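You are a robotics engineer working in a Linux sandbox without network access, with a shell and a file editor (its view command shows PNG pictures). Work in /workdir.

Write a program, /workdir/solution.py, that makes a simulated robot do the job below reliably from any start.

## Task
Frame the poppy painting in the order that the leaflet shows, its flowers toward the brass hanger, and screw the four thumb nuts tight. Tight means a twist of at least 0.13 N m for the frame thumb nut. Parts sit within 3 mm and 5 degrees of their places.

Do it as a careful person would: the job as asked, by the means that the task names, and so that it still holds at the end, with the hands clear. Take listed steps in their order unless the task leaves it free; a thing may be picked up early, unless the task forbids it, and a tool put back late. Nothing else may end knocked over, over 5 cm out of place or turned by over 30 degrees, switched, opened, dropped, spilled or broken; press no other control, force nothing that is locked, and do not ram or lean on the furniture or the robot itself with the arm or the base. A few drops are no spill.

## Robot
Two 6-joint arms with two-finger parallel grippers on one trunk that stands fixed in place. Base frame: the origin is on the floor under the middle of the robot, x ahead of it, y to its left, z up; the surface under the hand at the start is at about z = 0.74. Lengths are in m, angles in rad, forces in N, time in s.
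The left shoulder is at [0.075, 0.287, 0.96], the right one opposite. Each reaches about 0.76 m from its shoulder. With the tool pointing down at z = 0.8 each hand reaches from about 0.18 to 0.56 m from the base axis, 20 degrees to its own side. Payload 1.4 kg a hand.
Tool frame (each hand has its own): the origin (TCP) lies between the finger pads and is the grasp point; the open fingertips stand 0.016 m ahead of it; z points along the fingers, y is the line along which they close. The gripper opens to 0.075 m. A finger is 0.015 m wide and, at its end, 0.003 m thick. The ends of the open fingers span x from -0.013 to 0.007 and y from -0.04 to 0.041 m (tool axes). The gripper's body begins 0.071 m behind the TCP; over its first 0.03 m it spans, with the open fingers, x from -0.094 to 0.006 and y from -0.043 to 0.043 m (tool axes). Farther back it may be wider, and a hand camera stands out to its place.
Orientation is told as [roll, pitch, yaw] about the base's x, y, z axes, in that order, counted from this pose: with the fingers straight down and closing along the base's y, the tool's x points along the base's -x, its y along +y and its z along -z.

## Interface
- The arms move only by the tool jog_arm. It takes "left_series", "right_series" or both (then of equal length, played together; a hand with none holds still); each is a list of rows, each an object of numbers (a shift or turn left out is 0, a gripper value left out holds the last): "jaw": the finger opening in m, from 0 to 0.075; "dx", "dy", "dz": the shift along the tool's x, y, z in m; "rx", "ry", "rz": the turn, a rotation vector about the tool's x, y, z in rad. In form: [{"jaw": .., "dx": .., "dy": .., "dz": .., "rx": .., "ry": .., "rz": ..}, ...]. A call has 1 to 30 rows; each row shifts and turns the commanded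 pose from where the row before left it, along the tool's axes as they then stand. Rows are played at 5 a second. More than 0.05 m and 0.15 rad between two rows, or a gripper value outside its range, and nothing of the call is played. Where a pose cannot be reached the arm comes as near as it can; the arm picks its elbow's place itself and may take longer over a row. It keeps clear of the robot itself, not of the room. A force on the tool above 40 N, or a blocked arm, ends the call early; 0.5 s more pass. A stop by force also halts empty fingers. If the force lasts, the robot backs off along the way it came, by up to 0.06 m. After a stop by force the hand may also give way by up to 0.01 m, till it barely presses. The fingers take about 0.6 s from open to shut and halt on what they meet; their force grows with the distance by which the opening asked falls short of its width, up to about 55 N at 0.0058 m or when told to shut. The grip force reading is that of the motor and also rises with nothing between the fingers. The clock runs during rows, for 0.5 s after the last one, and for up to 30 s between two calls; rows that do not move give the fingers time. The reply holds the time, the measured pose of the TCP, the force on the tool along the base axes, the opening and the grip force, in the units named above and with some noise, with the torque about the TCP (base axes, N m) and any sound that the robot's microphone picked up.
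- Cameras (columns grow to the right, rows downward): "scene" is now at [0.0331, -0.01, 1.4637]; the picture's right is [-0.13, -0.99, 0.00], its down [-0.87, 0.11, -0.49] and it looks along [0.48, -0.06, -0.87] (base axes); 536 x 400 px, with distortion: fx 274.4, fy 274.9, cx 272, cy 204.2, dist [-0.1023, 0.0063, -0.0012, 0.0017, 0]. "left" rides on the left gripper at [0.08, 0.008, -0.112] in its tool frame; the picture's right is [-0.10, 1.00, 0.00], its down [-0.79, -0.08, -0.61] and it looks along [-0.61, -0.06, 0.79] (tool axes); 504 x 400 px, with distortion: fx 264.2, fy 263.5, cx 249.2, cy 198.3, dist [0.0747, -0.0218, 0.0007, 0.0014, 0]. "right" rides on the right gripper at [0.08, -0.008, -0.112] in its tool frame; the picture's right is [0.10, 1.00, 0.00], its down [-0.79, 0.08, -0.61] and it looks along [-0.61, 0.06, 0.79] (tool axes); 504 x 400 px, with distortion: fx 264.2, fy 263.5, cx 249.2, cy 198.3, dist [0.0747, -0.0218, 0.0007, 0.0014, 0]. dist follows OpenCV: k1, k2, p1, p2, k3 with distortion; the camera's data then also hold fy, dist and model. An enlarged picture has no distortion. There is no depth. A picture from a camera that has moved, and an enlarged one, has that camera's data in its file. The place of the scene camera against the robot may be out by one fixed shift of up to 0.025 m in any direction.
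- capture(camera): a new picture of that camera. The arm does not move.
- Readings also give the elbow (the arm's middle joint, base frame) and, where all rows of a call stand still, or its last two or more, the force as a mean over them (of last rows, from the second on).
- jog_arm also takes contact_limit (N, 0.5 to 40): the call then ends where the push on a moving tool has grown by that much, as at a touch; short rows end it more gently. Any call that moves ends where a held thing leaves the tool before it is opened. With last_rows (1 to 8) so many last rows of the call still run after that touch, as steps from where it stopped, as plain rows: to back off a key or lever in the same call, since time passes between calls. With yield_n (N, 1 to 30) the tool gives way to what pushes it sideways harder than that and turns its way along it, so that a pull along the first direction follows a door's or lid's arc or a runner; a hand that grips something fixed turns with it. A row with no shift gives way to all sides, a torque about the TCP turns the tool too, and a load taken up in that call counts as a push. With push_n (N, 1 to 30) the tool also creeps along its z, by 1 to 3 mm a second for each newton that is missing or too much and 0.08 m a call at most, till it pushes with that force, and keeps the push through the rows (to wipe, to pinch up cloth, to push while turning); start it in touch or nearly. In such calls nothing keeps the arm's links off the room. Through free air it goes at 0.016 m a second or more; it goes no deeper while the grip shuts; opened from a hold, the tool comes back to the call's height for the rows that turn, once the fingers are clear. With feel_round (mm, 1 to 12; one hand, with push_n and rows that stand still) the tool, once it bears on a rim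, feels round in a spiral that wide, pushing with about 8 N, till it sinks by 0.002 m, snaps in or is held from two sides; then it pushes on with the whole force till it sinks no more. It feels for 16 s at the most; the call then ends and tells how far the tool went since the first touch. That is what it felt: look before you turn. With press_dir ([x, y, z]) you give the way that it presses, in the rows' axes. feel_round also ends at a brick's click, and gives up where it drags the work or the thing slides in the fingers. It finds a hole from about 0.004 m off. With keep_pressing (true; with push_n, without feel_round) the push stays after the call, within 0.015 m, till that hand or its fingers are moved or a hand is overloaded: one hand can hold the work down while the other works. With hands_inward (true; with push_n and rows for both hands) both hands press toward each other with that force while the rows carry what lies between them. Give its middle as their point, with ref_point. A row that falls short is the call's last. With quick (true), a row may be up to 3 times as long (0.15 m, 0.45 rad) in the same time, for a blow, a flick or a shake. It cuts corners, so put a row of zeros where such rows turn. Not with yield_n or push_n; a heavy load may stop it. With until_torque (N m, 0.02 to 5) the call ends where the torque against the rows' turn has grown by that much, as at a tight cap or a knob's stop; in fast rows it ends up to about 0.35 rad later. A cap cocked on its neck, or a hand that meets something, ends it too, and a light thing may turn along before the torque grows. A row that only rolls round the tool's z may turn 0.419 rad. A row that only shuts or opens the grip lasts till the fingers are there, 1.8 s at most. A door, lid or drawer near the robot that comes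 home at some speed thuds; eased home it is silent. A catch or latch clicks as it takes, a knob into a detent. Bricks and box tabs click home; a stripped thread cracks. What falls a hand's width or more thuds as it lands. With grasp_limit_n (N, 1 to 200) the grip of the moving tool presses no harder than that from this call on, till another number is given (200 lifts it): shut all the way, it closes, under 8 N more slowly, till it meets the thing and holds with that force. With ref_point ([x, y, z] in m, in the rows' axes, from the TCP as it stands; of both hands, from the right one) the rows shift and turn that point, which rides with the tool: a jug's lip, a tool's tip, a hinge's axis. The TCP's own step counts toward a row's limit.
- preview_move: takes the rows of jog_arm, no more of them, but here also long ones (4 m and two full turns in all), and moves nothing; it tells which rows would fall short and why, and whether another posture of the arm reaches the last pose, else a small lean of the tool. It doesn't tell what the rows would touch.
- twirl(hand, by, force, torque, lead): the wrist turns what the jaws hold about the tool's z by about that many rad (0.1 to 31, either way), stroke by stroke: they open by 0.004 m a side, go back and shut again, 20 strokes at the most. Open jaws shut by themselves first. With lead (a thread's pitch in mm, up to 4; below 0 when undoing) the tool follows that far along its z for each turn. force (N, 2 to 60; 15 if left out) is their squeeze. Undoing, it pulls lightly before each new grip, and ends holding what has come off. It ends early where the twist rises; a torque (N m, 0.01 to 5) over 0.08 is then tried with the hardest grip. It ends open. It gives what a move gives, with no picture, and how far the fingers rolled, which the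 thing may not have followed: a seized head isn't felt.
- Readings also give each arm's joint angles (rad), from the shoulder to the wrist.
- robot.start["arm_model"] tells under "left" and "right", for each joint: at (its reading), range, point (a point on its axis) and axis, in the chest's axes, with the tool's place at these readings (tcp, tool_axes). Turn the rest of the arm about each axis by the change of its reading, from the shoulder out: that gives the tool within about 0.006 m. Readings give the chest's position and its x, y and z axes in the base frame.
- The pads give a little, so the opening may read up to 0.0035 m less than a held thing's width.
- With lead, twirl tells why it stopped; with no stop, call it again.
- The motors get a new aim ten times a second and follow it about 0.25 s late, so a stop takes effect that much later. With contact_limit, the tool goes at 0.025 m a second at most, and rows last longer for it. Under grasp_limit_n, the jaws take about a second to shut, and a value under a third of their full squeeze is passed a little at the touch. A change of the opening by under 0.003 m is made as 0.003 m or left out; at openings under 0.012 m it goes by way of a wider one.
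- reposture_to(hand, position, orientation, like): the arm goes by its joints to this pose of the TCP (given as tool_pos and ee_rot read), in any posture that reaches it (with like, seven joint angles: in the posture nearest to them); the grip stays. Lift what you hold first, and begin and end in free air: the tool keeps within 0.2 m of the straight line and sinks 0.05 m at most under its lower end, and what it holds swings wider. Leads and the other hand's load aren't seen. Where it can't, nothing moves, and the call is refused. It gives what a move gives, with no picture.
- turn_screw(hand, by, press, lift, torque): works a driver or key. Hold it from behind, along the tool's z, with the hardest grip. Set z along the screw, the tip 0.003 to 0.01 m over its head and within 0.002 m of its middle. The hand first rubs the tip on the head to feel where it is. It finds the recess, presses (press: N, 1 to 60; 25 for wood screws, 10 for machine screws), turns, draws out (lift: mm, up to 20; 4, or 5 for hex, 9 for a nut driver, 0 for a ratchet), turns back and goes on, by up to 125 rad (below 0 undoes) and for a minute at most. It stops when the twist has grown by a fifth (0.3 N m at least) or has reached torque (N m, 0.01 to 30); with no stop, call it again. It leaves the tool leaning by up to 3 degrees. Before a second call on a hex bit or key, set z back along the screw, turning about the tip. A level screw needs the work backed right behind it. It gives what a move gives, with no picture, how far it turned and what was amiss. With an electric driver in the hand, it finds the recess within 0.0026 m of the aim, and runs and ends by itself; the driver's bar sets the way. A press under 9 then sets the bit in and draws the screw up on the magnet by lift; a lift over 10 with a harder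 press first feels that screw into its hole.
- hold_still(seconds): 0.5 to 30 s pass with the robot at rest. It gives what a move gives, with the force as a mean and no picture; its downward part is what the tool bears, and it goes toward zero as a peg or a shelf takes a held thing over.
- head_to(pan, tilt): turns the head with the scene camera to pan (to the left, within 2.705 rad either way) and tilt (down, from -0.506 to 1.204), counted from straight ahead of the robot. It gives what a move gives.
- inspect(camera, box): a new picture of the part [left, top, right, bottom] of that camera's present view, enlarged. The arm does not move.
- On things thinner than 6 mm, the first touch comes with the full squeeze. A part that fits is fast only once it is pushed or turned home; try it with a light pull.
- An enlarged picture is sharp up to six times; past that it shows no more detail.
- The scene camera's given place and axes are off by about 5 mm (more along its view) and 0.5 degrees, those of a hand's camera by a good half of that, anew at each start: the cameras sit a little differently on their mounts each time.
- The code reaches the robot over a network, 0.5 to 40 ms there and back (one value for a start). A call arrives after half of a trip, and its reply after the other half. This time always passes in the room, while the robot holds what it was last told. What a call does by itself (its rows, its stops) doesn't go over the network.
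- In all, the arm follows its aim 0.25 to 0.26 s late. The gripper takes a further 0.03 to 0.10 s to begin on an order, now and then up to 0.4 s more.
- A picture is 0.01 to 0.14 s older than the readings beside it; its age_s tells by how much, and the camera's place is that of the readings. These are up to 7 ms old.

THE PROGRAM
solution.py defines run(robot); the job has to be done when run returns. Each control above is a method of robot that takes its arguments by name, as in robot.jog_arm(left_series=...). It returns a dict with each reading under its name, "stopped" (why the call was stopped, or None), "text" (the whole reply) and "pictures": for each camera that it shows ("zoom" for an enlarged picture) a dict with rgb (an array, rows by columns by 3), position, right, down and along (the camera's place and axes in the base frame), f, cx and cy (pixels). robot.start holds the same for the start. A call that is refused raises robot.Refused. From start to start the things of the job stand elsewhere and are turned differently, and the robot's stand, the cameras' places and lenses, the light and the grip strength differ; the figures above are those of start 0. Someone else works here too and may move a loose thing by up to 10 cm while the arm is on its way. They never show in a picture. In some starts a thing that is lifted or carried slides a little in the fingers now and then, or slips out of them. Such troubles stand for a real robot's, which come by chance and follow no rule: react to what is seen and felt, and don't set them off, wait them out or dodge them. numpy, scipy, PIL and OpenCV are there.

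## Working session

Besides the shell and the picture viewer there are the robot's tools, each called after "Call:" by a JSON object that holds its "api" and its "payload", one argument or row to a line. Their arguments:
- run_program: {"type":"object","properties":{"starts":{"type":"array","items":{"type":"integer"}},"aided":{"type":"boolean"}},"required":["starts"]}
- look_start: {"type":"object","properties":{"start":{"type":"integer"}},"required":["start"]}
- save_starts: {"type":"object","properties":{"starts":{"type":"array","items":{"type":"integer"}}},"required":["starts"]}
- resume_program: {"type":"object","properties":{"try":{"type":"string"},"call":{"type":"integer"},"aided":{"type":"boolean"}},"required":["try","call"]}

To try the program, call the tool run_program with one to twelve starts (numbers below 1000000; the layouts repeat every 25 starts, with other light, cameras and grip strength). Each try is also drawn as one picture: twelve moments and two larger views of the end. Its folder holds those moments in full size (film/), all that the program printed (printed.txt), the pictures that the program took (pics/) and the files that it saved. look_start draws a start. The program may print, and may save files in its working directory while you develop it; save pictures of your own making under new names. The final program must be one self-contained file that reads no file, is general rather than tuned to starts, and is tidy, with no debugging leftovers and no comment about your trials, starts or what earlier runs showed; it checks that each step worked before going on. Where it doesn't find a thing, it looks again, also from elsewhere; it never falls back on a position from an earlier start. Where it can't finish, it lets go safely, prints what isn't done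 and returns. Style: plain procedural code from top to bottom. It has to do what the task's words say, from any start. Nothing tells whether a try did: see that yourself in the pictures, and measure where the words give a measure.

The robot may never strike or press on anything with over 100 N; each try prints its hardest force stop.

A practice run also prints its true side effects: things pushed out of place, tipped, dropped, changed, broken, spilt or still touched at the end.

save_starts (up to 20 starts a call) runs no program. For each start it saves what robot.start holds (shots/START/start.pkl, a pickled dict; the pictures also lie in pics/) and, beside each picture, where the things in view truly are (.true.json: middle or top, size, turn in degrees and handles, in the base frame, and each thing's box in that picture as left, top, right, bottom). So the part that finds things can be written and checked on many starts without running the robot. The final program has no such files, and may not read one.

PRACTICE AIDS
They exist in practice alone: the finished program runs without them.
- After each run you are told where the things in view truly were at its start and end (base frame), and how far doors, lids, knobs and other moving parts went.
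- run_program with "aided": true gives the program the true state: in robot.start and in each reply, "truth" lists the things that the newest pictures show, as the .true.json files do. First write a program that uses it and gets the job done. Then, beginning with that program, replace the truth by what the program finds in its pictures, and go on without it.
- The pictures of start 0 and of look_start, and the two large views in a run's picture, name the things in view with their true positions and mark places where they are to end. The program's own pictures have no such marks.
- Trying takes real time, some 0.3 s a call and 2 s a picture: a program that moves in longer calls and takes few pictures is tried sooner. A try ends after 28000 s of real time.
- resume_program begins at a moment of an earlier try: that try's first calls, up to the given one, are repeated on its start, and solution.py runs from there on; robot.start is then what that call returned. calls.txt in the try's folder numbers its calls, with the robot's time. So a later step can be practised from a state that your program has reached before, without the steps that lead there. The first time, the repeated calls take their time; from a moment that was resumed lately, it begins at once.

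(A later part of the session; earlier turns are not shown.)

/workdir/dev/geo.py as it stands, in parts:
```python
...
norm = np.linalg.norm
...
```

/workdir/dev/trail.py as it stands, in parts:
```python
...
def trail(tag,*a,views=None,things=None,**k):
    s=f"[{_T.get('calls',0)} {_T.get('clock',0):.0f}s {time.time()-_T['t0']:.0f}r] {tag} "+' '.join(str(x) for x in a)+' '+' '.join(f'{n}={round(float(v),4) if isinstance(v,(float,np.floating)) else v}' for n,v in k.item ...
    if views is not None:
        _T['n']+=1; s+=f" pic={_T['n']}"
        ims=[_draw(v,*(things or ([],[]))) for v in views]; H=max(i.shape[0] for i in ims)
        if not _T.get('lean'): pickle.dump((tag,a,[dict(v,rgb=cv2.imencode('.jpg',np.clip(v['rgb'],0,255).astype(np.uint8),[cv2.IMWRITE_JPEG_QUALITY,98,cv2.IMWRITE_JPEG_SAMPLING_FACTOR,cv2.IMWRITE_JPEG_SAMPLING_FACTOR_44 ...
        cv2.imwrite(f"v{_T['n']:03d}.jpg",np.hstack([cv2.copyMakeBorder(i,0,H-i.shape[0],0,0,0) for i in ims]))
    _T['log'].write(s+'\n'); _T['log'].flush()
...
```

```bash
cd /workdir/dev; python3 - <<'E'
import re,glob,numpy as np
np.set_printoptions(precision=0,suppress=True,linewidth=200)
for f in sorted(glob.glob('../runs/038*/trail.txt')):
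    L=open(f).read().split('\n'); held=None; out=[]; name=None
    for i,l in enumerate(L):
        m=re.search(r"\] WAY (\w+)",l)
        if m: name=m[1]; held=False
        if name and (' jaw ' in l or ' closed ' in l): held=True; k=0
        if '_laid' in l or 'SETBACK' in l: name=None; held=False
        m=re.search(r"refit (\w+) \[(.*?)\] share=(\S+) count=(\d+) pic=(\d+)",l)
        if m and held and m[1]==name:
            o=np.array(m[2].split(),float); k+=1
            if float(m[3])<0.5 or np.linalg.norm(o[:3])>5 or np.linalg.norm(o[3:])>60: out.append(f"{name}#{k} p{m[5]} {m[3][:4]} {o}")
    print(f[17:20],' | '.join(out))
E
```

```text
100 painting#1 p26 0.85 [  1.  -8.  -2.   3.  -4. -13.] | painting#2 p30 0.73 [ -2.   6.   1.   4.  -6. -19.] | red#3 p52 0.71 [-1.  0. -5.  1. 28.  2.]
101 painting#1 p26 0.90 [ -2.  -2.  -4. -61. -18.  -6.] | painting#2 p30 0.72 [  6.   7.  -3. -10.   9. -16.] | gilt#2 p97 0.46 [-0. -0. -1. 13.  9. -6.] | pane#1 p131 0.35 [-2.  4. -1.  3.  6. 13.] | pane#2 p135 0.84 [-11.   9.  -3.   5.   6. -35.]
103 pane#1 p110 0.42 [-0.  2. -2. -9.  3.  4.] | pane#3 p116 0.49 [-0.  0. -0. -3.  1. -1.] | pane#4 p118 0.49 [ 0.  0. -0. -1. -0. -0.]
104 painting#2 p30 0.75 [  4.  -2.   0.  -5.  -2. -10.] | frame#3 p178 0.92 [-1. -1. -5.  3. 64. -0.]
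105 
106 painting#1 p43 0.83 [ -4.   1.   3.  11. -22. -11.] | painting#2 p47 0.75 [11. -2. -7. -7. 36.  0.] | red#1 p65 0.44 [  2.  -0.  -1.   1. -14.   1.] | gilt#3 p131 0.46 [-0.  0. -0.  5.  3.  6.]
107 painting#1 p48 0.80 [ -9.   2.   4.  19. -19.  35.] | painting#2 p52 0.38 [ 3. -1.  1. -0. -4.  7.] | painting#3 p54 0.26 [  1.  -6.   2.   0. -22.   9.] | painting#4 p56 0.27 [  1.  -6.   2.   0. -23.   0.]
108 painting#2 p30 0.76 [  4.   4.  -2. -10.  -1. -12.] | gilt#3 p96 0.47 [ 0. -0.  0.  1.  7.  1.]
109 
110 gilt#4 p104 0.49 [ 0.  0.  0.  1. -2. -0.]
111 painting#5 p45 0.82 [ -2. -10.  -0.  -0.   0.  -1.] | red#4 p130 0.46 [-0. -0.  0. -3. -1. -2.] | gilt#1 p204 0.47 [-1.  1. -0.  4. 13.  1.] | gilt#2 p208 0.43 [ 0.  0. -0. -1.  0. -0.]
112 painting#1 p26 0.72 [ -5.   1.   4.   3. -34.   1.] | painting#2 p30 0.73 [ 5. -0. -2. -5.  9. -3.]
```

```bash
cd /workdir/dev; python3 - <<'E'
import re,glob,numpy as np
for f in sorted(glob.glob('../runs/038*/trail.txt')):
    L=open(f).read().split('\n'); rows=[]; yaws=[]
    for l in L:
        m=re.search(r"TURN (\d) (\S+) \S+ twist=(\S+) rise=(\S+)",l)
        if m: rows.append((float(m[2]),float(m[3]),float(m[4])))
        m=re.search(r"TRUE nut .*\[(0\.\d+), \S+\] back \[(.*?)\] (\S+)",l)
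        if m: yaws.append((m[1],m[3]))
        if 'SCREW' in l: rows=[]; yaws=[]; sc=l.split('SCREW')[1].split(); 
        if ('_tight' in l or 'SETBACK the back' in l) and rows:
            print(f[17:20],f"{float(sc[2])-float(sc[3]):.1f}",f"free {np.median([r[1] for r in rows]):.2f}",' '.join(f"{a:.2f}:{b:.2f}" for a,b,c in rows[-6:]),'yaw',yaws[0][1],yaws[-2][1],yaws[-1][1],yaws[-1][0]); rows=[]
E
```

```text
103 3.8 free 0.09 6.00:0.05 6.02:0.11 6.05:0.14 6.07:0.16 6.10:0.23 6.13:0.36 yaw -137.0 -142.0 -145.0 0.775
103 3.6 free 0.09 5.98:0.09 6.01:0.05 6.04:0.07 6.06:0.12 6.09:0.28 6.11:0.32 yaw -145.0 -143.0 -143.0 0.775
103 3.8 free 0.10 6.05:0.10 6.07:0.10 6.10:0.14 6.13:0.11 6.15:0.25 6.18:0.33 yaw 69.0 71.0 71.0 0.775
103 3.2 free 0.09 6.12:0.09 6.14:0.10 6.17:0.11 6.19:0.11 6.22:0.21 6.24:0.32 yaw 71.0 65.0 65.0 0.775
104 3.8 free 0.09 6.05:0.10 6.07:0.12 6.10:0.23 6.13:0.29 6.15:0.29 6.18:0.42 yaw -60.0 -62.0 -70.0 0.775
104 3.8 free 0.09 6.00:0.10 6.02:0.10 6.05:0.14 6.07:0.17 6.10:0.27 6.13:0.31 yaw 33.0 35.0 35.0 0.775Traceback (most recent call last):
  File "<stdin>", line 11, in <module>
IndexError: list index out of range
```

```bash
cd /workdir/dev && wc -l geo.py kin.py vis.py ctl.py plan.py act.py find.py shove.py lay.py nut.py trail.py main.py && cat geo.py kin.py
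```

```text
    84 geo.py
    75 kin.py
   388 vis.py
   343 ctl.py
   205 plan.py
   159 act.py
   220 find.py
    77 shove.py
   322 lay.py
   282 nut.py
    70 trail.py
   100 main.py
  2325 total
import functools
import itertools
from types import SimpleNamespace

import cv2
import numpy as np
from scipy import sparse
from scipy.optimize import least_squares
from scipy.sparse.csgraph import dijkstra
from scipy.spatial.transform import Rotation

# ---------------------------------------------------------------- geometry

UP = np.array([0.0, 0.0, 1.0])
DOWN = np.diag([-1.0, 1.0, -1.0])
TABLE = 0.74
norm = np.linalg.norm


def turn(vector):
    return Rotation.from_rotvec(np.array(vector, float)).as_matrix()


def turn_of(R):
    return Rotation.from_matrix(R).as_rotvec()


def ry(a):
    return turn([0, a, 0])


def rz(a):
    return turn([0, 0, a])


def pose(p=(0, 0, 0), R=np.eye(3)):
    T = np.zeros(np.broadcast_shapes(np.shape(p)[:-1], np.shape(R)[:-2]) + (4, 4))
    T[..., :3, :3], T[..., :3, 3], T[..., 3, 3] = R, p, 1
    return T


def inv(T):
    return np.linalg.inv(T)


def apply(T, X):
    return np.asarray(X, float) @ T[:3, :3].T + T[:3, 3]


def apply_each(poses, X):
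    return X @ np.swapaxes(poses[..., :3, :3], -1, -2) + poses[..., None, :3, 3]


def shifted(T, d):
    return pose(T[..., :3, 3] + d, T[..., :3, :3])


def about(point, R, d=0.0):
    """The motion that turns by R about a point and shifts by d."""
    point = np.asarray(point, float)
    return pose(point - R @ point + d, R)


def gap(A, B):
    """Shift and turn, in base axes, that lead from pose A to pose B."""
    return np.r_[B[:3, 3] - A[:3, 3], turn_of(B[:3, :3] @ A[:3, :3].T)]


def blend(A, B, s):
    d = gap(A, B) * s
    return pose(A[:3, 3] + d[:3], turn(d[3:]) @ A[:3, :3])


def yaw_of(T):
    return np.arctan2(T[1, 0], T[0, 0])


def flat(x, y, z, yaw):
    return pose([x, y, z], rz(yaw))


def ramp(value, low, high):
    return np.clip((value - low) / (high - low), 0, 1).astype(np.float32)


# ---------------------------------------------------------------- the arms

SIDE = {'left': 1.0, 'right': -1.0}
LIMITS = np.array([[-2.583, 3.019], [-1.535, 2.059], [0.035, 3.054], [-1.535, 1.535], [0.035, 3.106], [-2.059, 2.059]])
UPPER, FORE, FORE_BEND = 0.264, np.hypot(0.06, 0.245), np.arctan2(0.06, 0.245)
WRIST_TO_TCP = np.array([0.044, 0.0, 0.1663])


def shoulder(hand):
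    return np.array([0.06, 0.3 * SIDE[hand], 0.96])


def spin(axis, a):
    """Turns about one of the axes, for an angle or an array of angles."""
    i, j = (axis + 1) % 3, (axis + 2) % 3
    R = np.zeros(np.shape(a) + (3, 3))
    R[..., axis, axis] = 1
    R[..., i, i] = R[..., j, j] = np.cos(a)
    R[..., j, i] = np.sin(a)
    R[..., i, j] = -R[..., j, i]
    return R


def chain(hand, q):
    """The tool's pose, and a point and the axis of each joint, for one or many sets of joint angles."""
    m, q = -SIDE[hand], np.moveaxis(q, -1, 0)
    R = spin(2, m * q[0])
    p = shoulder(hand) + 0.02 * R[..., 0]
    points, axes = [p - 0.02 * R[..., 0]], [m * R[..., 2]]
    for angle, link in zip(q[1:4], ([0, 0, UPPER], [-0.06, 0, 0.245], [0, 0, 0.074])):
        points.append(p)
        axes.append(R[..., 1])
        R = R @ spin(1, angle)
        p = p + R @ link
    axes.append(m * R[..., 0])
    R = R @ spin(0, m * (q[4] - np.pi / 2)) @ spin(2, m * q[5])
    return pose(p + R @ WRIST_TO_TCP, R), np.array(points + [p, p]), np.array(axes + [m * R[..., 2]])


def forward(hand, q):
    return chain(hand, q)[0]


def jacobian(hand, q):
    T, points, axes = chain(hand, q)
    return np.vstack([np.cross(axes, T[:3, 3] - points).T, axes.T])


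def inverse(hand, T):
    """Joint angles for one or many tool poses, and how far they stay from the limits (below 0: out of reach)."""
    m = -SIDE[hand]
    x, y, z = np.moveaxis(T[..., :3, 3] - T[..., :3, :3] @ WRIST_TO_TCP - shoulder(hand), -1, 0)
    swing = np.arctan2(y, x)
    L = spin(2, -swing) @ T[..., :3, :3]
    side = np.arccos(np.clip(m * L[..., 1, 2], -1, 1))
    pitch = np.arctan2(L[..., 0, 2], L[..., 2, 2]) % (2 * np.pi)
    rest = spin(0, m * (np.pi / 2 - side)) @ spin(1, -pitch) @ L
    u, w = np.hypot(x, y) - 0.02 - 0.074 * np.sin(pitch), z - 0.074 * np.cos(pitch)
    d = np.hypot(u, w)
    elbow = np.arccos(np.clip((d * d - UPPER ** 2 - FORE ** 2) / (2 * UPPER * FORE), -1, 1))
    lean = np.arctan2(u, w) - np.arctan2(FORE * np.sin(elbow), UPPER + FORE * np.cos(elbow))
    q = np.stack([m * swing, lean, elbow + FORE_BEND, pitch - lean - elbow - FORE_BEND, side,
                  m * np.arctan2(rest[..., 1, 0], rest[..., 0, 0])], -1)
    return q, np.minimum(np.minimum(q - LIMITS[:, 0], LIMITS[:, 1] - q).min(-1), 10 * (UPPER + FORE - d))


def tool_axes(heading, lean, roll=0.0):
    """Fingers that lean from straight down toward a heading; with no roll they close on a level line."""
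    return spin(2, heading) @ spin(1, -lean) @ DOWN @ spin(2, roll)


def read_pose(reply, hand):
    return pose(reply[hand + '_tool_pos'], Rotation.from_euler('xyz', reply[hand + '_ee_rot']).as_matrix() @ DOWN)
```

```bash
cd /workdir/dev && cat vis.py
```

```text
# ---------------------------------------------------------------- the parts
# Each part has x along its long side and its origin in the middle of its underside.

COLOURS = {
    'table': (165, 148, 104), 'board': (152, 112, 58), 'walnut': (88, 54, 37), 'red': (170, 48, 40),
    'cream': (205, 197, 165), 'gilt': (188, 138, 28), 'rail': (175, 130, 80), 'brass': (172, 122, 28),
    'glass': (88, 132, 102), 'glazed red': (100, 66, 54), 'glazed cream': (132, 124, 97), 'unsure': (165, 148, 104)}
PAINT = {name: i for i, name in enumerate(COLOURS)}
LOG_COLOUR = np.log(np.array(list(COLOURS.values()), float))

SHEET_X, SHEET_Y = 0.075, 0.055
FRAME_X, FRAME_Y, FRAME_H = 0.096, 0.076, 0.012
WINDOW_X, WINDOW_Y = 0.068, 0.048
FLOOR_H, WALL_H, WALL_W, GAP_X, GAP_Y = 0.008, 0.023, 0.02, 0.022, 0.019
FRAME_TOP = WALL_H + FRAME_H
STUD_X, STUD_Y, STUD_R, STUD_H = 0.085, 0.065, 0.0025, 0.045
REST_H = 0.014
NUT_R, NUT_H, COLLAR_H, HOLE_R = 0.011, 0.013, 0.003, 0.0029
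BORDER = {'red': (0.021, 0.020), 'cream': (0.017, 0.016), 'gilt': (0.011, 0.011)}
THICK = {'painting': 0.003, 'red': 0.003, 'cream': 0.003, 'gilt': 0.003, 'pane': 0.002}
CORNERS = [(1, 1), (-1, 1), (-1, -1), (1, -1)]
SQUARE = np.array([[i, j, 0.0] for i, j in CORNERS])


def block(x0, x1, y0, y1, z0, z1, top, side=None):
    return [min(x0, x1), min(y0, y1), z0, max(x0, x1), max(y0, y1), z1, PAINT[top], PAINT[side or top]]


def ring(a, b, c, d, h, top, side=None):
    return ([block(-a, a, s * d, s * b, 0, h, top, side) for s in (1, -1)]
            + [block(s * c, s * a, -d, d, 0, h, top, side) for s in (1, -1)])


def shape_of(kind):
    """Blocks and upright rods (x, y, radius, foot, top, paint) that make up a part."""
    blocks, rods = [], []
    if kind == 'back':
        blocks = [block(-FRAME_X, FRAME_X, -FRAME_Y, FRAME_Y, 0, FLOOR_H, 'board', 'unsure'),
                  block(-0.012, 0.012, FRAME_Y, FRAME_Y + 0.024, 0, 0.002, 'unsure')]
        for i, j in CORNERS:
            blocks.append(block(i * GAP_X, i * FRAME_X, j * (FRAME_Y - WALL_W), j * FRAME_Y, FLOOR_H, WALL_H, 'walnut'))
            blocks.append(block(i * (FRAME_X - WALL_W), i * FRAME_X, j * GAP_Y, j * FRAME_Y, FLOOR_H, WALL_H, 'walnut'))
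            rods.append([i * STUD_X, j * STUD_Y, STUD_R, WALL_H, STUD_H - 0.0018, PAINT['brass']])
    elif kind == 'frame':
        blocks = ring(FRAME_X, FRAME_Y, WINDOW_X, WINDOW_Y, FRAME_H, 'walnut')
    elif kind == 'painting':
        blocks = [block(-SHEET_X, SHEET_X, -SHEET_Y, SHEET_Y, 0, THICK[kind], 'cream', 'table')]
    elif kind == 'pane':
        blocks = ring(SHEET_X, SHEET_Y, SHEET_X - 0.0015, SHEET_Y - 0.0015, THICK[kind], 'glass')
    elif kind in BORDER:
        blocks = ring(SHEET_X, SHEET_Y, SHEET_X - BORDER[kind][0], SHEET_Y - BORDER[kind][1], THICK[kind], kind,
                      'table')
    elif kind == 'rest':
        blocks = [block(s * 0.027, s * 0.043, -0.053, 0.053, 0, REST_H, 'rail') for s in (1, -1)]
        blocks.append(block(-0.027, 0.027, -0.008, 0.008, 0, 0.006, 'rail'))
    elif kind == 'nut':
        rods = [[0, 0, NUT_R, COLLAR_H, NUT_H, PAINT['brass']], [0, 0, 0.0075, 0, COLLAR_H, PAINT['unsure']]]
    return np.array(blocks).reshape(-1, 8), np.array(rods).reshape(-1, 6)


def part(kind, T):
    """A part at a pose. Its filling is what lies in it: that hides things, but its outline is not looked for."""
    blocks, rods = shape_of(kind)
    return {'kind': kind, 'T': T, 'blocks': blocks, 'rods': rods, 'filling': []}


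def box(T, *sides):
    return dict(part('box', T), blocks=np.array([block(*sides, 'unsure')]))


# ---------------------------------------------------------------- pictures

GAMMA = 2.2


def view_of(picture):
    """A picture with its camera's pose as a matrix."""
    axes = np.column_stack([picture['right'], picture['down'], picture['along']])
    return {'rgb': np.asarray(picture['rgb'], np.float32), 'T': pose(picture['position'], turn(turn_of(axes))),
            'f': np.array([picture['f'], picture.get('fy', picture['f'])]),
            'c': np.array([picture['cx'], picture['cy']]), 'dist': picture.get('dist'), 'blind': None}


def bend(view, xy):
    if view['dist'] is None:
        return xy
    k1, k2, p1, p2, k3 = view['dist']
    x, y = xy[..., 0], xy[..., 1]
    r = np.minimum(x * x + y * y, 2.2)
    s = 1 + k1 * r + k2 * r * r + k3 * r ** 3
    return np.stack([x * s + 2 * p1 * x * y + p2 * (r + 2 * x * x), y * s + p1 * (r + 2 * y * y) + 2 * p2 * x * y], -1)


def project(view, X):
    d = apply(inv(view['T']), X)
    return bend(view, d[..., :2] / np.maximum(d[..., 2:], 1e-3)) * view['f'] + view['c']


def rays(view, uv):
    seen = (np.asarray(uv, float) - view['c']) / view['f']
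    xy = seen
    for _ in range(0 if view['dist'] is None else 10):
        xy = xy + seen - bend(view, xy)
    d = np.concatenate([xy, np.ones_like(xy[..., :1])], -1) @ view['T'][:3, :3].T
    return d / norm(d, axis=-1, keepdims=True)


def on_level(view, uv, z):
    d, eye = rays(view, uv), view['T'][:3, 3]
    return eye + d * ((z - eye[2]) / d[..., 2:])


def in_view(view, uv, margin=0):
    size = np.array(view['rgb'].shape[1::-1])
    return ((uv >= margin) & (uv <= size - 1 - margin)).all(-1)


def sample(image, uv):
    maps = np.asarray(uv, np.float32).reshape(uv.shape[0], -1, 2)
    out = cv2.remap(image, maps, None, cv2.INTER_LINEAR, borderMode=cv2.BORDER_REPLICATE)
    return out.reshape(uv.shape[:-1] + image.shape[2:])


def trace(things, eye, d):
    """Distance and paint of the first surface along each ray."""
    far = np.where(d[:, 2] < -1e-6, (TABLE - eye[2]) / np.minimum(d[:, 2], -1e-6), 9.0)
    paint = np.full(len(d), PAINT['table'])
    for thing in things:
        o, v = apply(inv(thing['T']), eye), d @ thing['T'][:3, :3] + 1e-12
        for b in list(thing['blocks']) + thing['filling']:
            t0, t1 = (b[:3] - o) / v, (b[3:6] - o) / v
            enter = np.minimum(t0, t1)
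            t = enter.max(1)
            hit = (t <= np.maximum(t0, t1).min(1)) & (t > 0) & (t < far)
            far = np.where(hit, t, far)
            paint = np.where(hit, np.where(enter.argmax(1) == 2, b[6], b[7]), paint)
        for x, y, r, z0, z1, colour in thing['rods']:
            a, e = (v[:, :2] ** 2).sum(1), o[:2] - [x, y]
            mid = -(v[:, :2] @ e) / a
            square = mid ** 2 - (e @ e - r * r) / a
            half = np.sqrt(np.maximum(square, 0))
            t0, t1 = (z0 - o[2]) / v[:, 2], (z1 - o[2]) / v[:, 2]
            t = np.maximum(mid - half, np.minimum(t0, t1))
            hit = (square > 0) & (t <= np.minimum(mid + half, np.maximum(t0, t1))) & (t > 0) & (t < far)
            far, paint = np.where(hit, t, far), np.where(hit, colour, paint)
    return far, paint.astype(int)


def edge_points(thing, eye, step):
    """Points on all edges of a part, and the edges' directions, in the part's own axes."""
    points, along = [], []

    def line(a, b):
        n = max(1, int(norm(b - a) / step))
        points.append(a + (b - a) * ((np.arange(n) + 0.5) / n)[:, None])
        along.append(np.tile((b - a) / norm(b - a), (n, 1)))

    for b in thing['blocks']:
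        for k in range(3):
            if b[3 + k] - b[k] < 0.004:
                continue
            for i in (0, 3):
                for j in (0, 3):
                    a = b[:3].copy()
                    a[(k + 1) % 3], a[(k + 2) % 3] = b[(k + 1) % 3 + i], b[(k + 2) % 3 + j]
                    line(a, a + np.eye(3)[k] * (b[3 + k] - b[k]))
    o = apply(inv(thing['T']), eye)
    for x, y, r, z0, z1, _ in thing['rods']:
        a = np.linspace(0, 2 * np.pi, max(12, int(4 * np.pi * r / step)), endpoint=False)
        for z in (z0, z1) if z1 - z0 > 0.001 else (z1,):
            points.append(np.column_stack([x + r * np.cos(a), y + r * np.sin(a), z + 0 * a]))
            along.append(np.column_stack([-np.sin(a), np.cos(a), 0 * a]))
        reach = np.hypot(o[0] - x, o[1] - y)
        if z1 - z0 > 0.001 and reach > r:
            for s in (1, -1):
                a = np.arctan2(o[1] - y, o[0] - x) + s * np.arccos(r / reach)
                foot = np.array([x + r * np.cos(a), y + r * np.sin(a), z0])
                line(foot, foot + UP * (z1 - z0))
    return np.vstack(points), np.vstack(along)


def outline(view, movers, others, spacing=5.0):
    """The visible edges between unlike colours: points, picture normals and expected colour steps."""
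    eye = view['T'][:3, 3]
    X, tangent = [], []
    for thing in movers:
        step = spacing * max(norm(thing['T'][:3, 3] - eye), 0.1) / view['f'][0]
        points, along = edge_points(thing, eye, max(step, 0.0008))
        X.append(apply(thing['T'], points))
        tangent.append(along @ thing['T'][:3, :3].T)
    X, tangent = np.vstack(X), np.vstack(tangent)
    uv = project(view, X)
    t = project(view, X + 1e-4 * tangent) - uv
    depth = (X - eye) @ view['T'][:3, 2]
    keep = in_view(view, uv, -25) & (depth > 0.03) & (norm(t, axis=1) * depth > 0.3e-4 * view['f'][0])
    X, uv, t, depth = X[keep], uv[keep], t[keep], depth[keep]
    n = t[:, ::-1] * [1, -1] / norm(t, axis=1, keepdims=True)
    things, distance = movers + others, norm(X - eye, axis=1)
    far0, paint0 = trace(things, eye, rays(view, uv - 0.15 * n))
    far1, paint1 = trace(things, eye, rays(view, uv + 0.15 * n))
    step = LOG_COLOUR[paint1] - LOG_COLOUR[paint0]
    keep = (np.abs(np.minimum(far0, far1) - distance) < 0.001 + depth / view['f'][0]) & (norm(step, axis=1) > 0.3)
    keep &= (paint0 != PAINT['unsure']) & (paint1 != PAINT['unsure'])
    return X[keep], n[keep], step[keep]


def likeness(change, step):
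    """How well changes of log colour match the expected steps. Shadows count little at coloured edges."""
    hue = norm(step - step.mean(-1, keepdims=True), axis=-1, keepdims=True)
    drop = np.where(hue > 0.6 * np.abs(step.sum(-1, keepdims=True)) / 3 ** 0.5, 0.85, 0.0)
    step, change = step - drop * step.mean(-1, keepdims=True), change - drop * change.mean(-1, keepdims=True)
    size = norm(step, axis=-1)
    signal = (change * step).sum(-1) / size
    stray = np.sqrt(np.maximum((change ** 2).sum(-1) - signal ** 2, 0))
    return np.clip((signal - stray) / np.minimum(size, 1.0), 0, None)


def find_edges(view, X, n, step, reach):
    """Offset of the best matching edge from each point, its strength, and whether the point can be seen."""
    offsets = np.arange(-reach - 3, reach + 4)
    line = project(view, X)[:, None] + offsets[:, None] * n[:, None]
    side = n[:, None, ::-1] * [1, -1]
    colour = sum(sample(view['rgb'], line + k * side) for k in (-1, 0, 1)) / 3 + 4
    usable = in_view(view, line, 1)
    if view['blind'] is not None:
        usable &= sample(view['blind'], line) < 0.1
    usable = usable[:, 5:-1] & usable[:, 1:-5] & usable[:, 3:-3]
    wide = likeness(np.log(colour[:, 5:-1] / colour[:, 1:-5]), step[:, None]) * usable
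    narrow = likeness(np.log(colour[:, 4:-2] / colour[:, 2:-4]), step[:, None])
    offsets = offsets[3:-3]
    best = (np.minimum(wide, 0.8) * np.sqrt(narrow) * np.exp(-0.7 * (offsets / reach) ** 2)).argmax(1)
    rows = np.arange(len(X))
    light = (colour[rows[:, None], best[:, None] + np.arange(7)] / 100) ** GAMMA
    rise = np.diff(light, axis=1)
    whole = rise[:, 1:5].sum(1)
    weights = np.maximum(np.einsum('nkc,nc->nk', rise, whole), 0) * [0.3, 1, 1, 1, 1, 0.3]
    weights = (weights / (weights.max(1, keepdims=True) + 1e-12)) ** 2 + 1e-9
    found = offsets[best] + weights @ (np.arange(6) - 2.5) / weights.sum(1)
    return found, wide[rows, best], usable[:, reach]


def pixel_slopes(view, X, n):
    """How each point's picture moves along its normal when the point shifts."""
    uv = project(view, X)
    return np.column_stack([((project(view, X + 1e-5 * e) - uv) * n).sum(1) / 1e-5 for e in np.eye(3)])


def align(views, movers, others, pivot, spread, reaches=(8, 5, 3, 2, 2)):
    """The rigid motion about a pivot that lays the movers' outline on the pictures.

    spread gives how far each of the six parts of the motion may be expected to go. Returns the motion,
    the share of the outline that was found, the number of points found and the motion's covariance.
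    """
    prior = np.diag(1 / np.asarray(spread, float) ** 2) if np.ndim(spread) == 1 else np.linalg.inv(spread)
    x, share, count, information = np.zeros(6), 0.0, 0, prior
    for reach in reaches:
        motion = about(pivot, turn(x[3:]), x[:3])
        moved = [dict(thing, T=motion @ thing['T']) for thing in movers]
        J, offset, weight, seen, scale = [], [], [], [], []
        for view in views:
            X, n, step = outline(view, moved, others)
            if len(X):
                found, strength, usable = find_edges(view, X, n, step, reach)
                g = pixel_slopes(view, X, n)
                J.append(np.hstack([g, np.cross(X - pivot - x[:3], g)]))
                offset.append(found)
                weight.append(np.minimum(strength, 0.7) / 0.7 * (strength > 0.2))
                seen.append(usable)
                scale.append(np.full(len(X), max(1.0, view['f'][0] / 900)))
        if not J:
            break
        J, offset, weight, seen, scale = map(np.concatenate, (J, offset, weight, seen, scale))
        dx = np.zeros(6)
        for width in (reach, 0.6 * reach, 0.4 * reach, 0.3 * reach, 0.3 * reach):
            w = weight / (1 + ((offset - J @ dx) / (width * scale)) ** 2) ** 2 / scale ** 2
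            information = J.T @ (J * w[:, None]) + prior
            dx = np.linalg.solve(information, J.T @ (w * offset) - prior @ x)
        good = (weight > 0) & (np.abs(offset - J @ dx) < 0.9 * scale)
        share, count = (good & seen).sum() / max(seen.sum(), 1), int(good.sum())
        x = np.r_[x[:3] + dx[:3], turn_of(turn(dx[3:]) @ turn(x[3:]))]
    return about(pivot, turn(x[3:]), x[:3]), share, count, np.linalg.inv(information)


def best_motion(view, movers, others, pivot, motions, blur):
    """Out of many rigid motions (rows of shift and turn), the one whose outline fits the picture best."""
    X, n, step = outline(view, movers, others)
    if len(X) < 8:
        return np.eye(4), 0.0
    pick = np.unique(np.linspace(0, len(X) - 1, 220).astype(int))
    X, n, step = X[pick] - pivot, n[pick], step[pick]
    image = np.log(cv2.GaussianBlur(view['rgb'], (0, 0), blur / 2) + 4)
    scores = []
    for chunk in np.array_split(motions, len(motions) // 1500 + 1):
        R = Rotation.from_rotvec(chunk[:, 3:]).as_matrix()
        uv = project(view, X @ R.transpose(0, 2, 1) + pivot + chunk[:, None, :3])
        change = sample(image, uv + blur * n) - sample(image, uv - blur * n)
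        strength = np.minimum(likeness(change, step) / 0.7, 1) * in_view(view, uv)
        if view['blind'] is not None:
            strength *= sample(view['blind'], uv + blur * n) + sample(view['blind'], uv - blur * n) < 0.5
        scores.append(strength.mean(1))
    scores = np.concatenate(scores)
    best = motions[scores.argmax()]
    return about(pivot, turn(best[3:]), best[:3]), scores.max()


def lattice(*spans):
    """All combinations of six (extent, step) ranges."""
    axes = [np.arange(-int(extent / step), int(extent / step) + 1) * step for extent, step in spans]
    return np.stack(np.meshgrid(*axes, indexing='ij'), -1).reshape(-1, len(spans))


def find_disc(view, T, radius, reach):
    """The middle of a disc that differs from what lies round it, sought in the level plane of T, and its contrast."""
    step, half = radius / 14, int((reach + 1.5 * radius) / radius * 14)
    a, b = np.meshgrid(*[np.arange(-half, half + 1) * step] * 2)
    image = np.log(sample(view['rgb'], project(view, apply(T, np.stack([a, b, 0 * a], -1)))) + 6)
    i, j = np.meshgrid(*[np.arange(-18, 19)] * 2)
    r, sector = np.hypot(i, j) - 14, (np.arctan2(j, i) % (2 * np.pi) / (np.pi / 4)).astype(int)
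    band = -r * np.exp(-r * r / 3.0)
    steps = []
    for k in range(8):
        inside, outside = np.maximum(band, 0) * (sector == k), np.maximum(-band, 0) * (sector == k)
        steps.append(norm(cv2.filter2D(image, -1, inside / inside.sum() - outside / outside.sum()), axis=2))
    score = np.sqrt(steps).mean(0) ** 2 * (np.hypot(a, b) <= reach)
    peak = np.maximum(score - 0.85 * score.max(), 0)
    k = np.unravel_index(score.argmax(), score.shape)
    peak *= np.hypot(a - a[k], b - b[k]) < 4 * step
    return apply(T, [(peak * a).sum() / peak.sum(), (peak * b).sum() / peak.sum(), 0]), score.max()


def find_brass(view, top, reach):
    """Roughly where a nut's top is, from the most nut-like patch of brass near where it is expected."""
    half, middle = int((reach + 0.018) / 0.0005), top - 0.005 * UP
    a, b = np.mgrid[-half:half + 1, -half:half + 1] * 0.0005
    across = np.dstack([a, b]) @ np.linalg.svd([middle - view['T'][:3, 3]])[2][1:]
    r, g, blue = np.moveaxis(np.log(sample(view['rgb'], project(view, middle + across)) + 6), -1, 0)
    brass = g - blue - np.maximum(r - g - 0.4, 0)
    radius = np.hypot(*np.mgrid[-36:37, -36:37]) * 0.0005
    inside, outside = radius < NUT_R, (radius > NUT_R + 0.002) & (radius < 0.018)
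    score = cv2.filter2D(brass, -1, inside / inside.sum() - outside / outside.sum()) - 0.3 * (np.hypot(a, b) / reach) ** 4
    return top + across.reshape(-1, 3)[score.argmax()]


def find_pin(view, foot, radius, height, reach):
    """The level shift of a brass pin with a chamfered tip from where it is expected, and how clearly it shows."""
    a = np.linspace(0, 2 * np.pi, 24)
    circle = np.column_stack([np.cos(a), np.sin(a), 0 * a])
    top = project(view, foot + height * UP)
    size = np.ptp(project(view, foot + radius * circle)[:, 0])
    half = int(3 * size)

    def shape(wider, low):
        rings = [(radius + wider, low), (radius + wider, height - 0.0018), (radius - 0.0009 + wider, height + wider / 2)]
        uv = np.vstack([project(view, foot + r * circle + z * UP) for r, z in rings]) - top + half
        mask = np.zeros((2 * half + 1,) * 2, np.uint8)
        return cv2.fillConvexPoly(mask, cv2.convexHull((uv * 16).astype(np.int32)), 255, cv2.LINE_AA, 4) / 255

    inside = shape(0, 0.4 * height)
    outside = np.maximum(shape(0.0012, 0.5 * height) - shape(0, -height), 0)
    colour = np.clip(view['rgb'], 0, 255).astype(np.uint8)
    change = np.log(colour + 6.0) - np.log(cv2.medianBlur(colour, 2 * int(2 * size) + 1) + 6.0)
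    brassy = np.clip(np.maximum(change[..., 0], 0) + np.maximum(change[..., 0] - change[..., 2], 0), 0, 0.7) / 0.7
    fit = cv2.filter2D(brassy, -1, inside / inside.sum() - outside / outside.sum())
    shifts = lattice((reach, 0.0001), (reach, 0.0001), (0, 1))
    score = sample(fit.astype(np.float32), project(view, foot + height * UP + shifts))
    return shifts[score.argmax()], score.max()


def find_nut(view, top, reach):
    """The middle of a nut's top, from its hole and, for the distance, the width of its rim; and how clearly it shows."""
    eye = view['T'][:3, 3]
    hole, contrast = find_disc(view, pose(top), HOLE_R, reach)
    a = np.linspace(0, 2 * np.pi, 360, endpoint=False)
    spokes = np.column_stack([np.cos(a), np.sin(a), 0 * a]) @ rz(np.arctan2(*(hole - eye)[1::-1])).T
    r = np.arange(0.008, 0.014, 0.00005)
    image = np.log(sample(view['rgb'], project(view, hole + r[:, None, None] * spokes)) + 25)
    edge, r = norm(image[4:] - image[:-4], axis=2), r[2:-2]
    edge /= edge.max(0) + 0.08
    waves = np.column_stack([a * 0 + 1, np.cos(a), np.sin(a), 1 + np.cos(2 * a), np.sin(2 * a)])
    rim = np.full(len(a), r[np.convolve((edge ** 2).mean(1), np.hanning(25), 'same').argmax()])
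    for width in (0.0012, 0.0008, 0.0008):
        near = edge ** 4 * (np.abs(r[:, None] - rim) < width) + 1e-9
        weight = np.minimum(near.max(0) ** 0.25, 0.6)
        fit = np.linalg.lstsq(waves * weight[:, None], r @ near / near.sum(0) * weight, rcond=None)[0]
        rim = waves @ fit
    middle = hole + fit[1] * spokes[0] + fit[2] * spokes[90]
    return eye + (middle - eye) * NUT_R / fit[0], (contrast > 0.3) * (weight > 0.45).mean()
```

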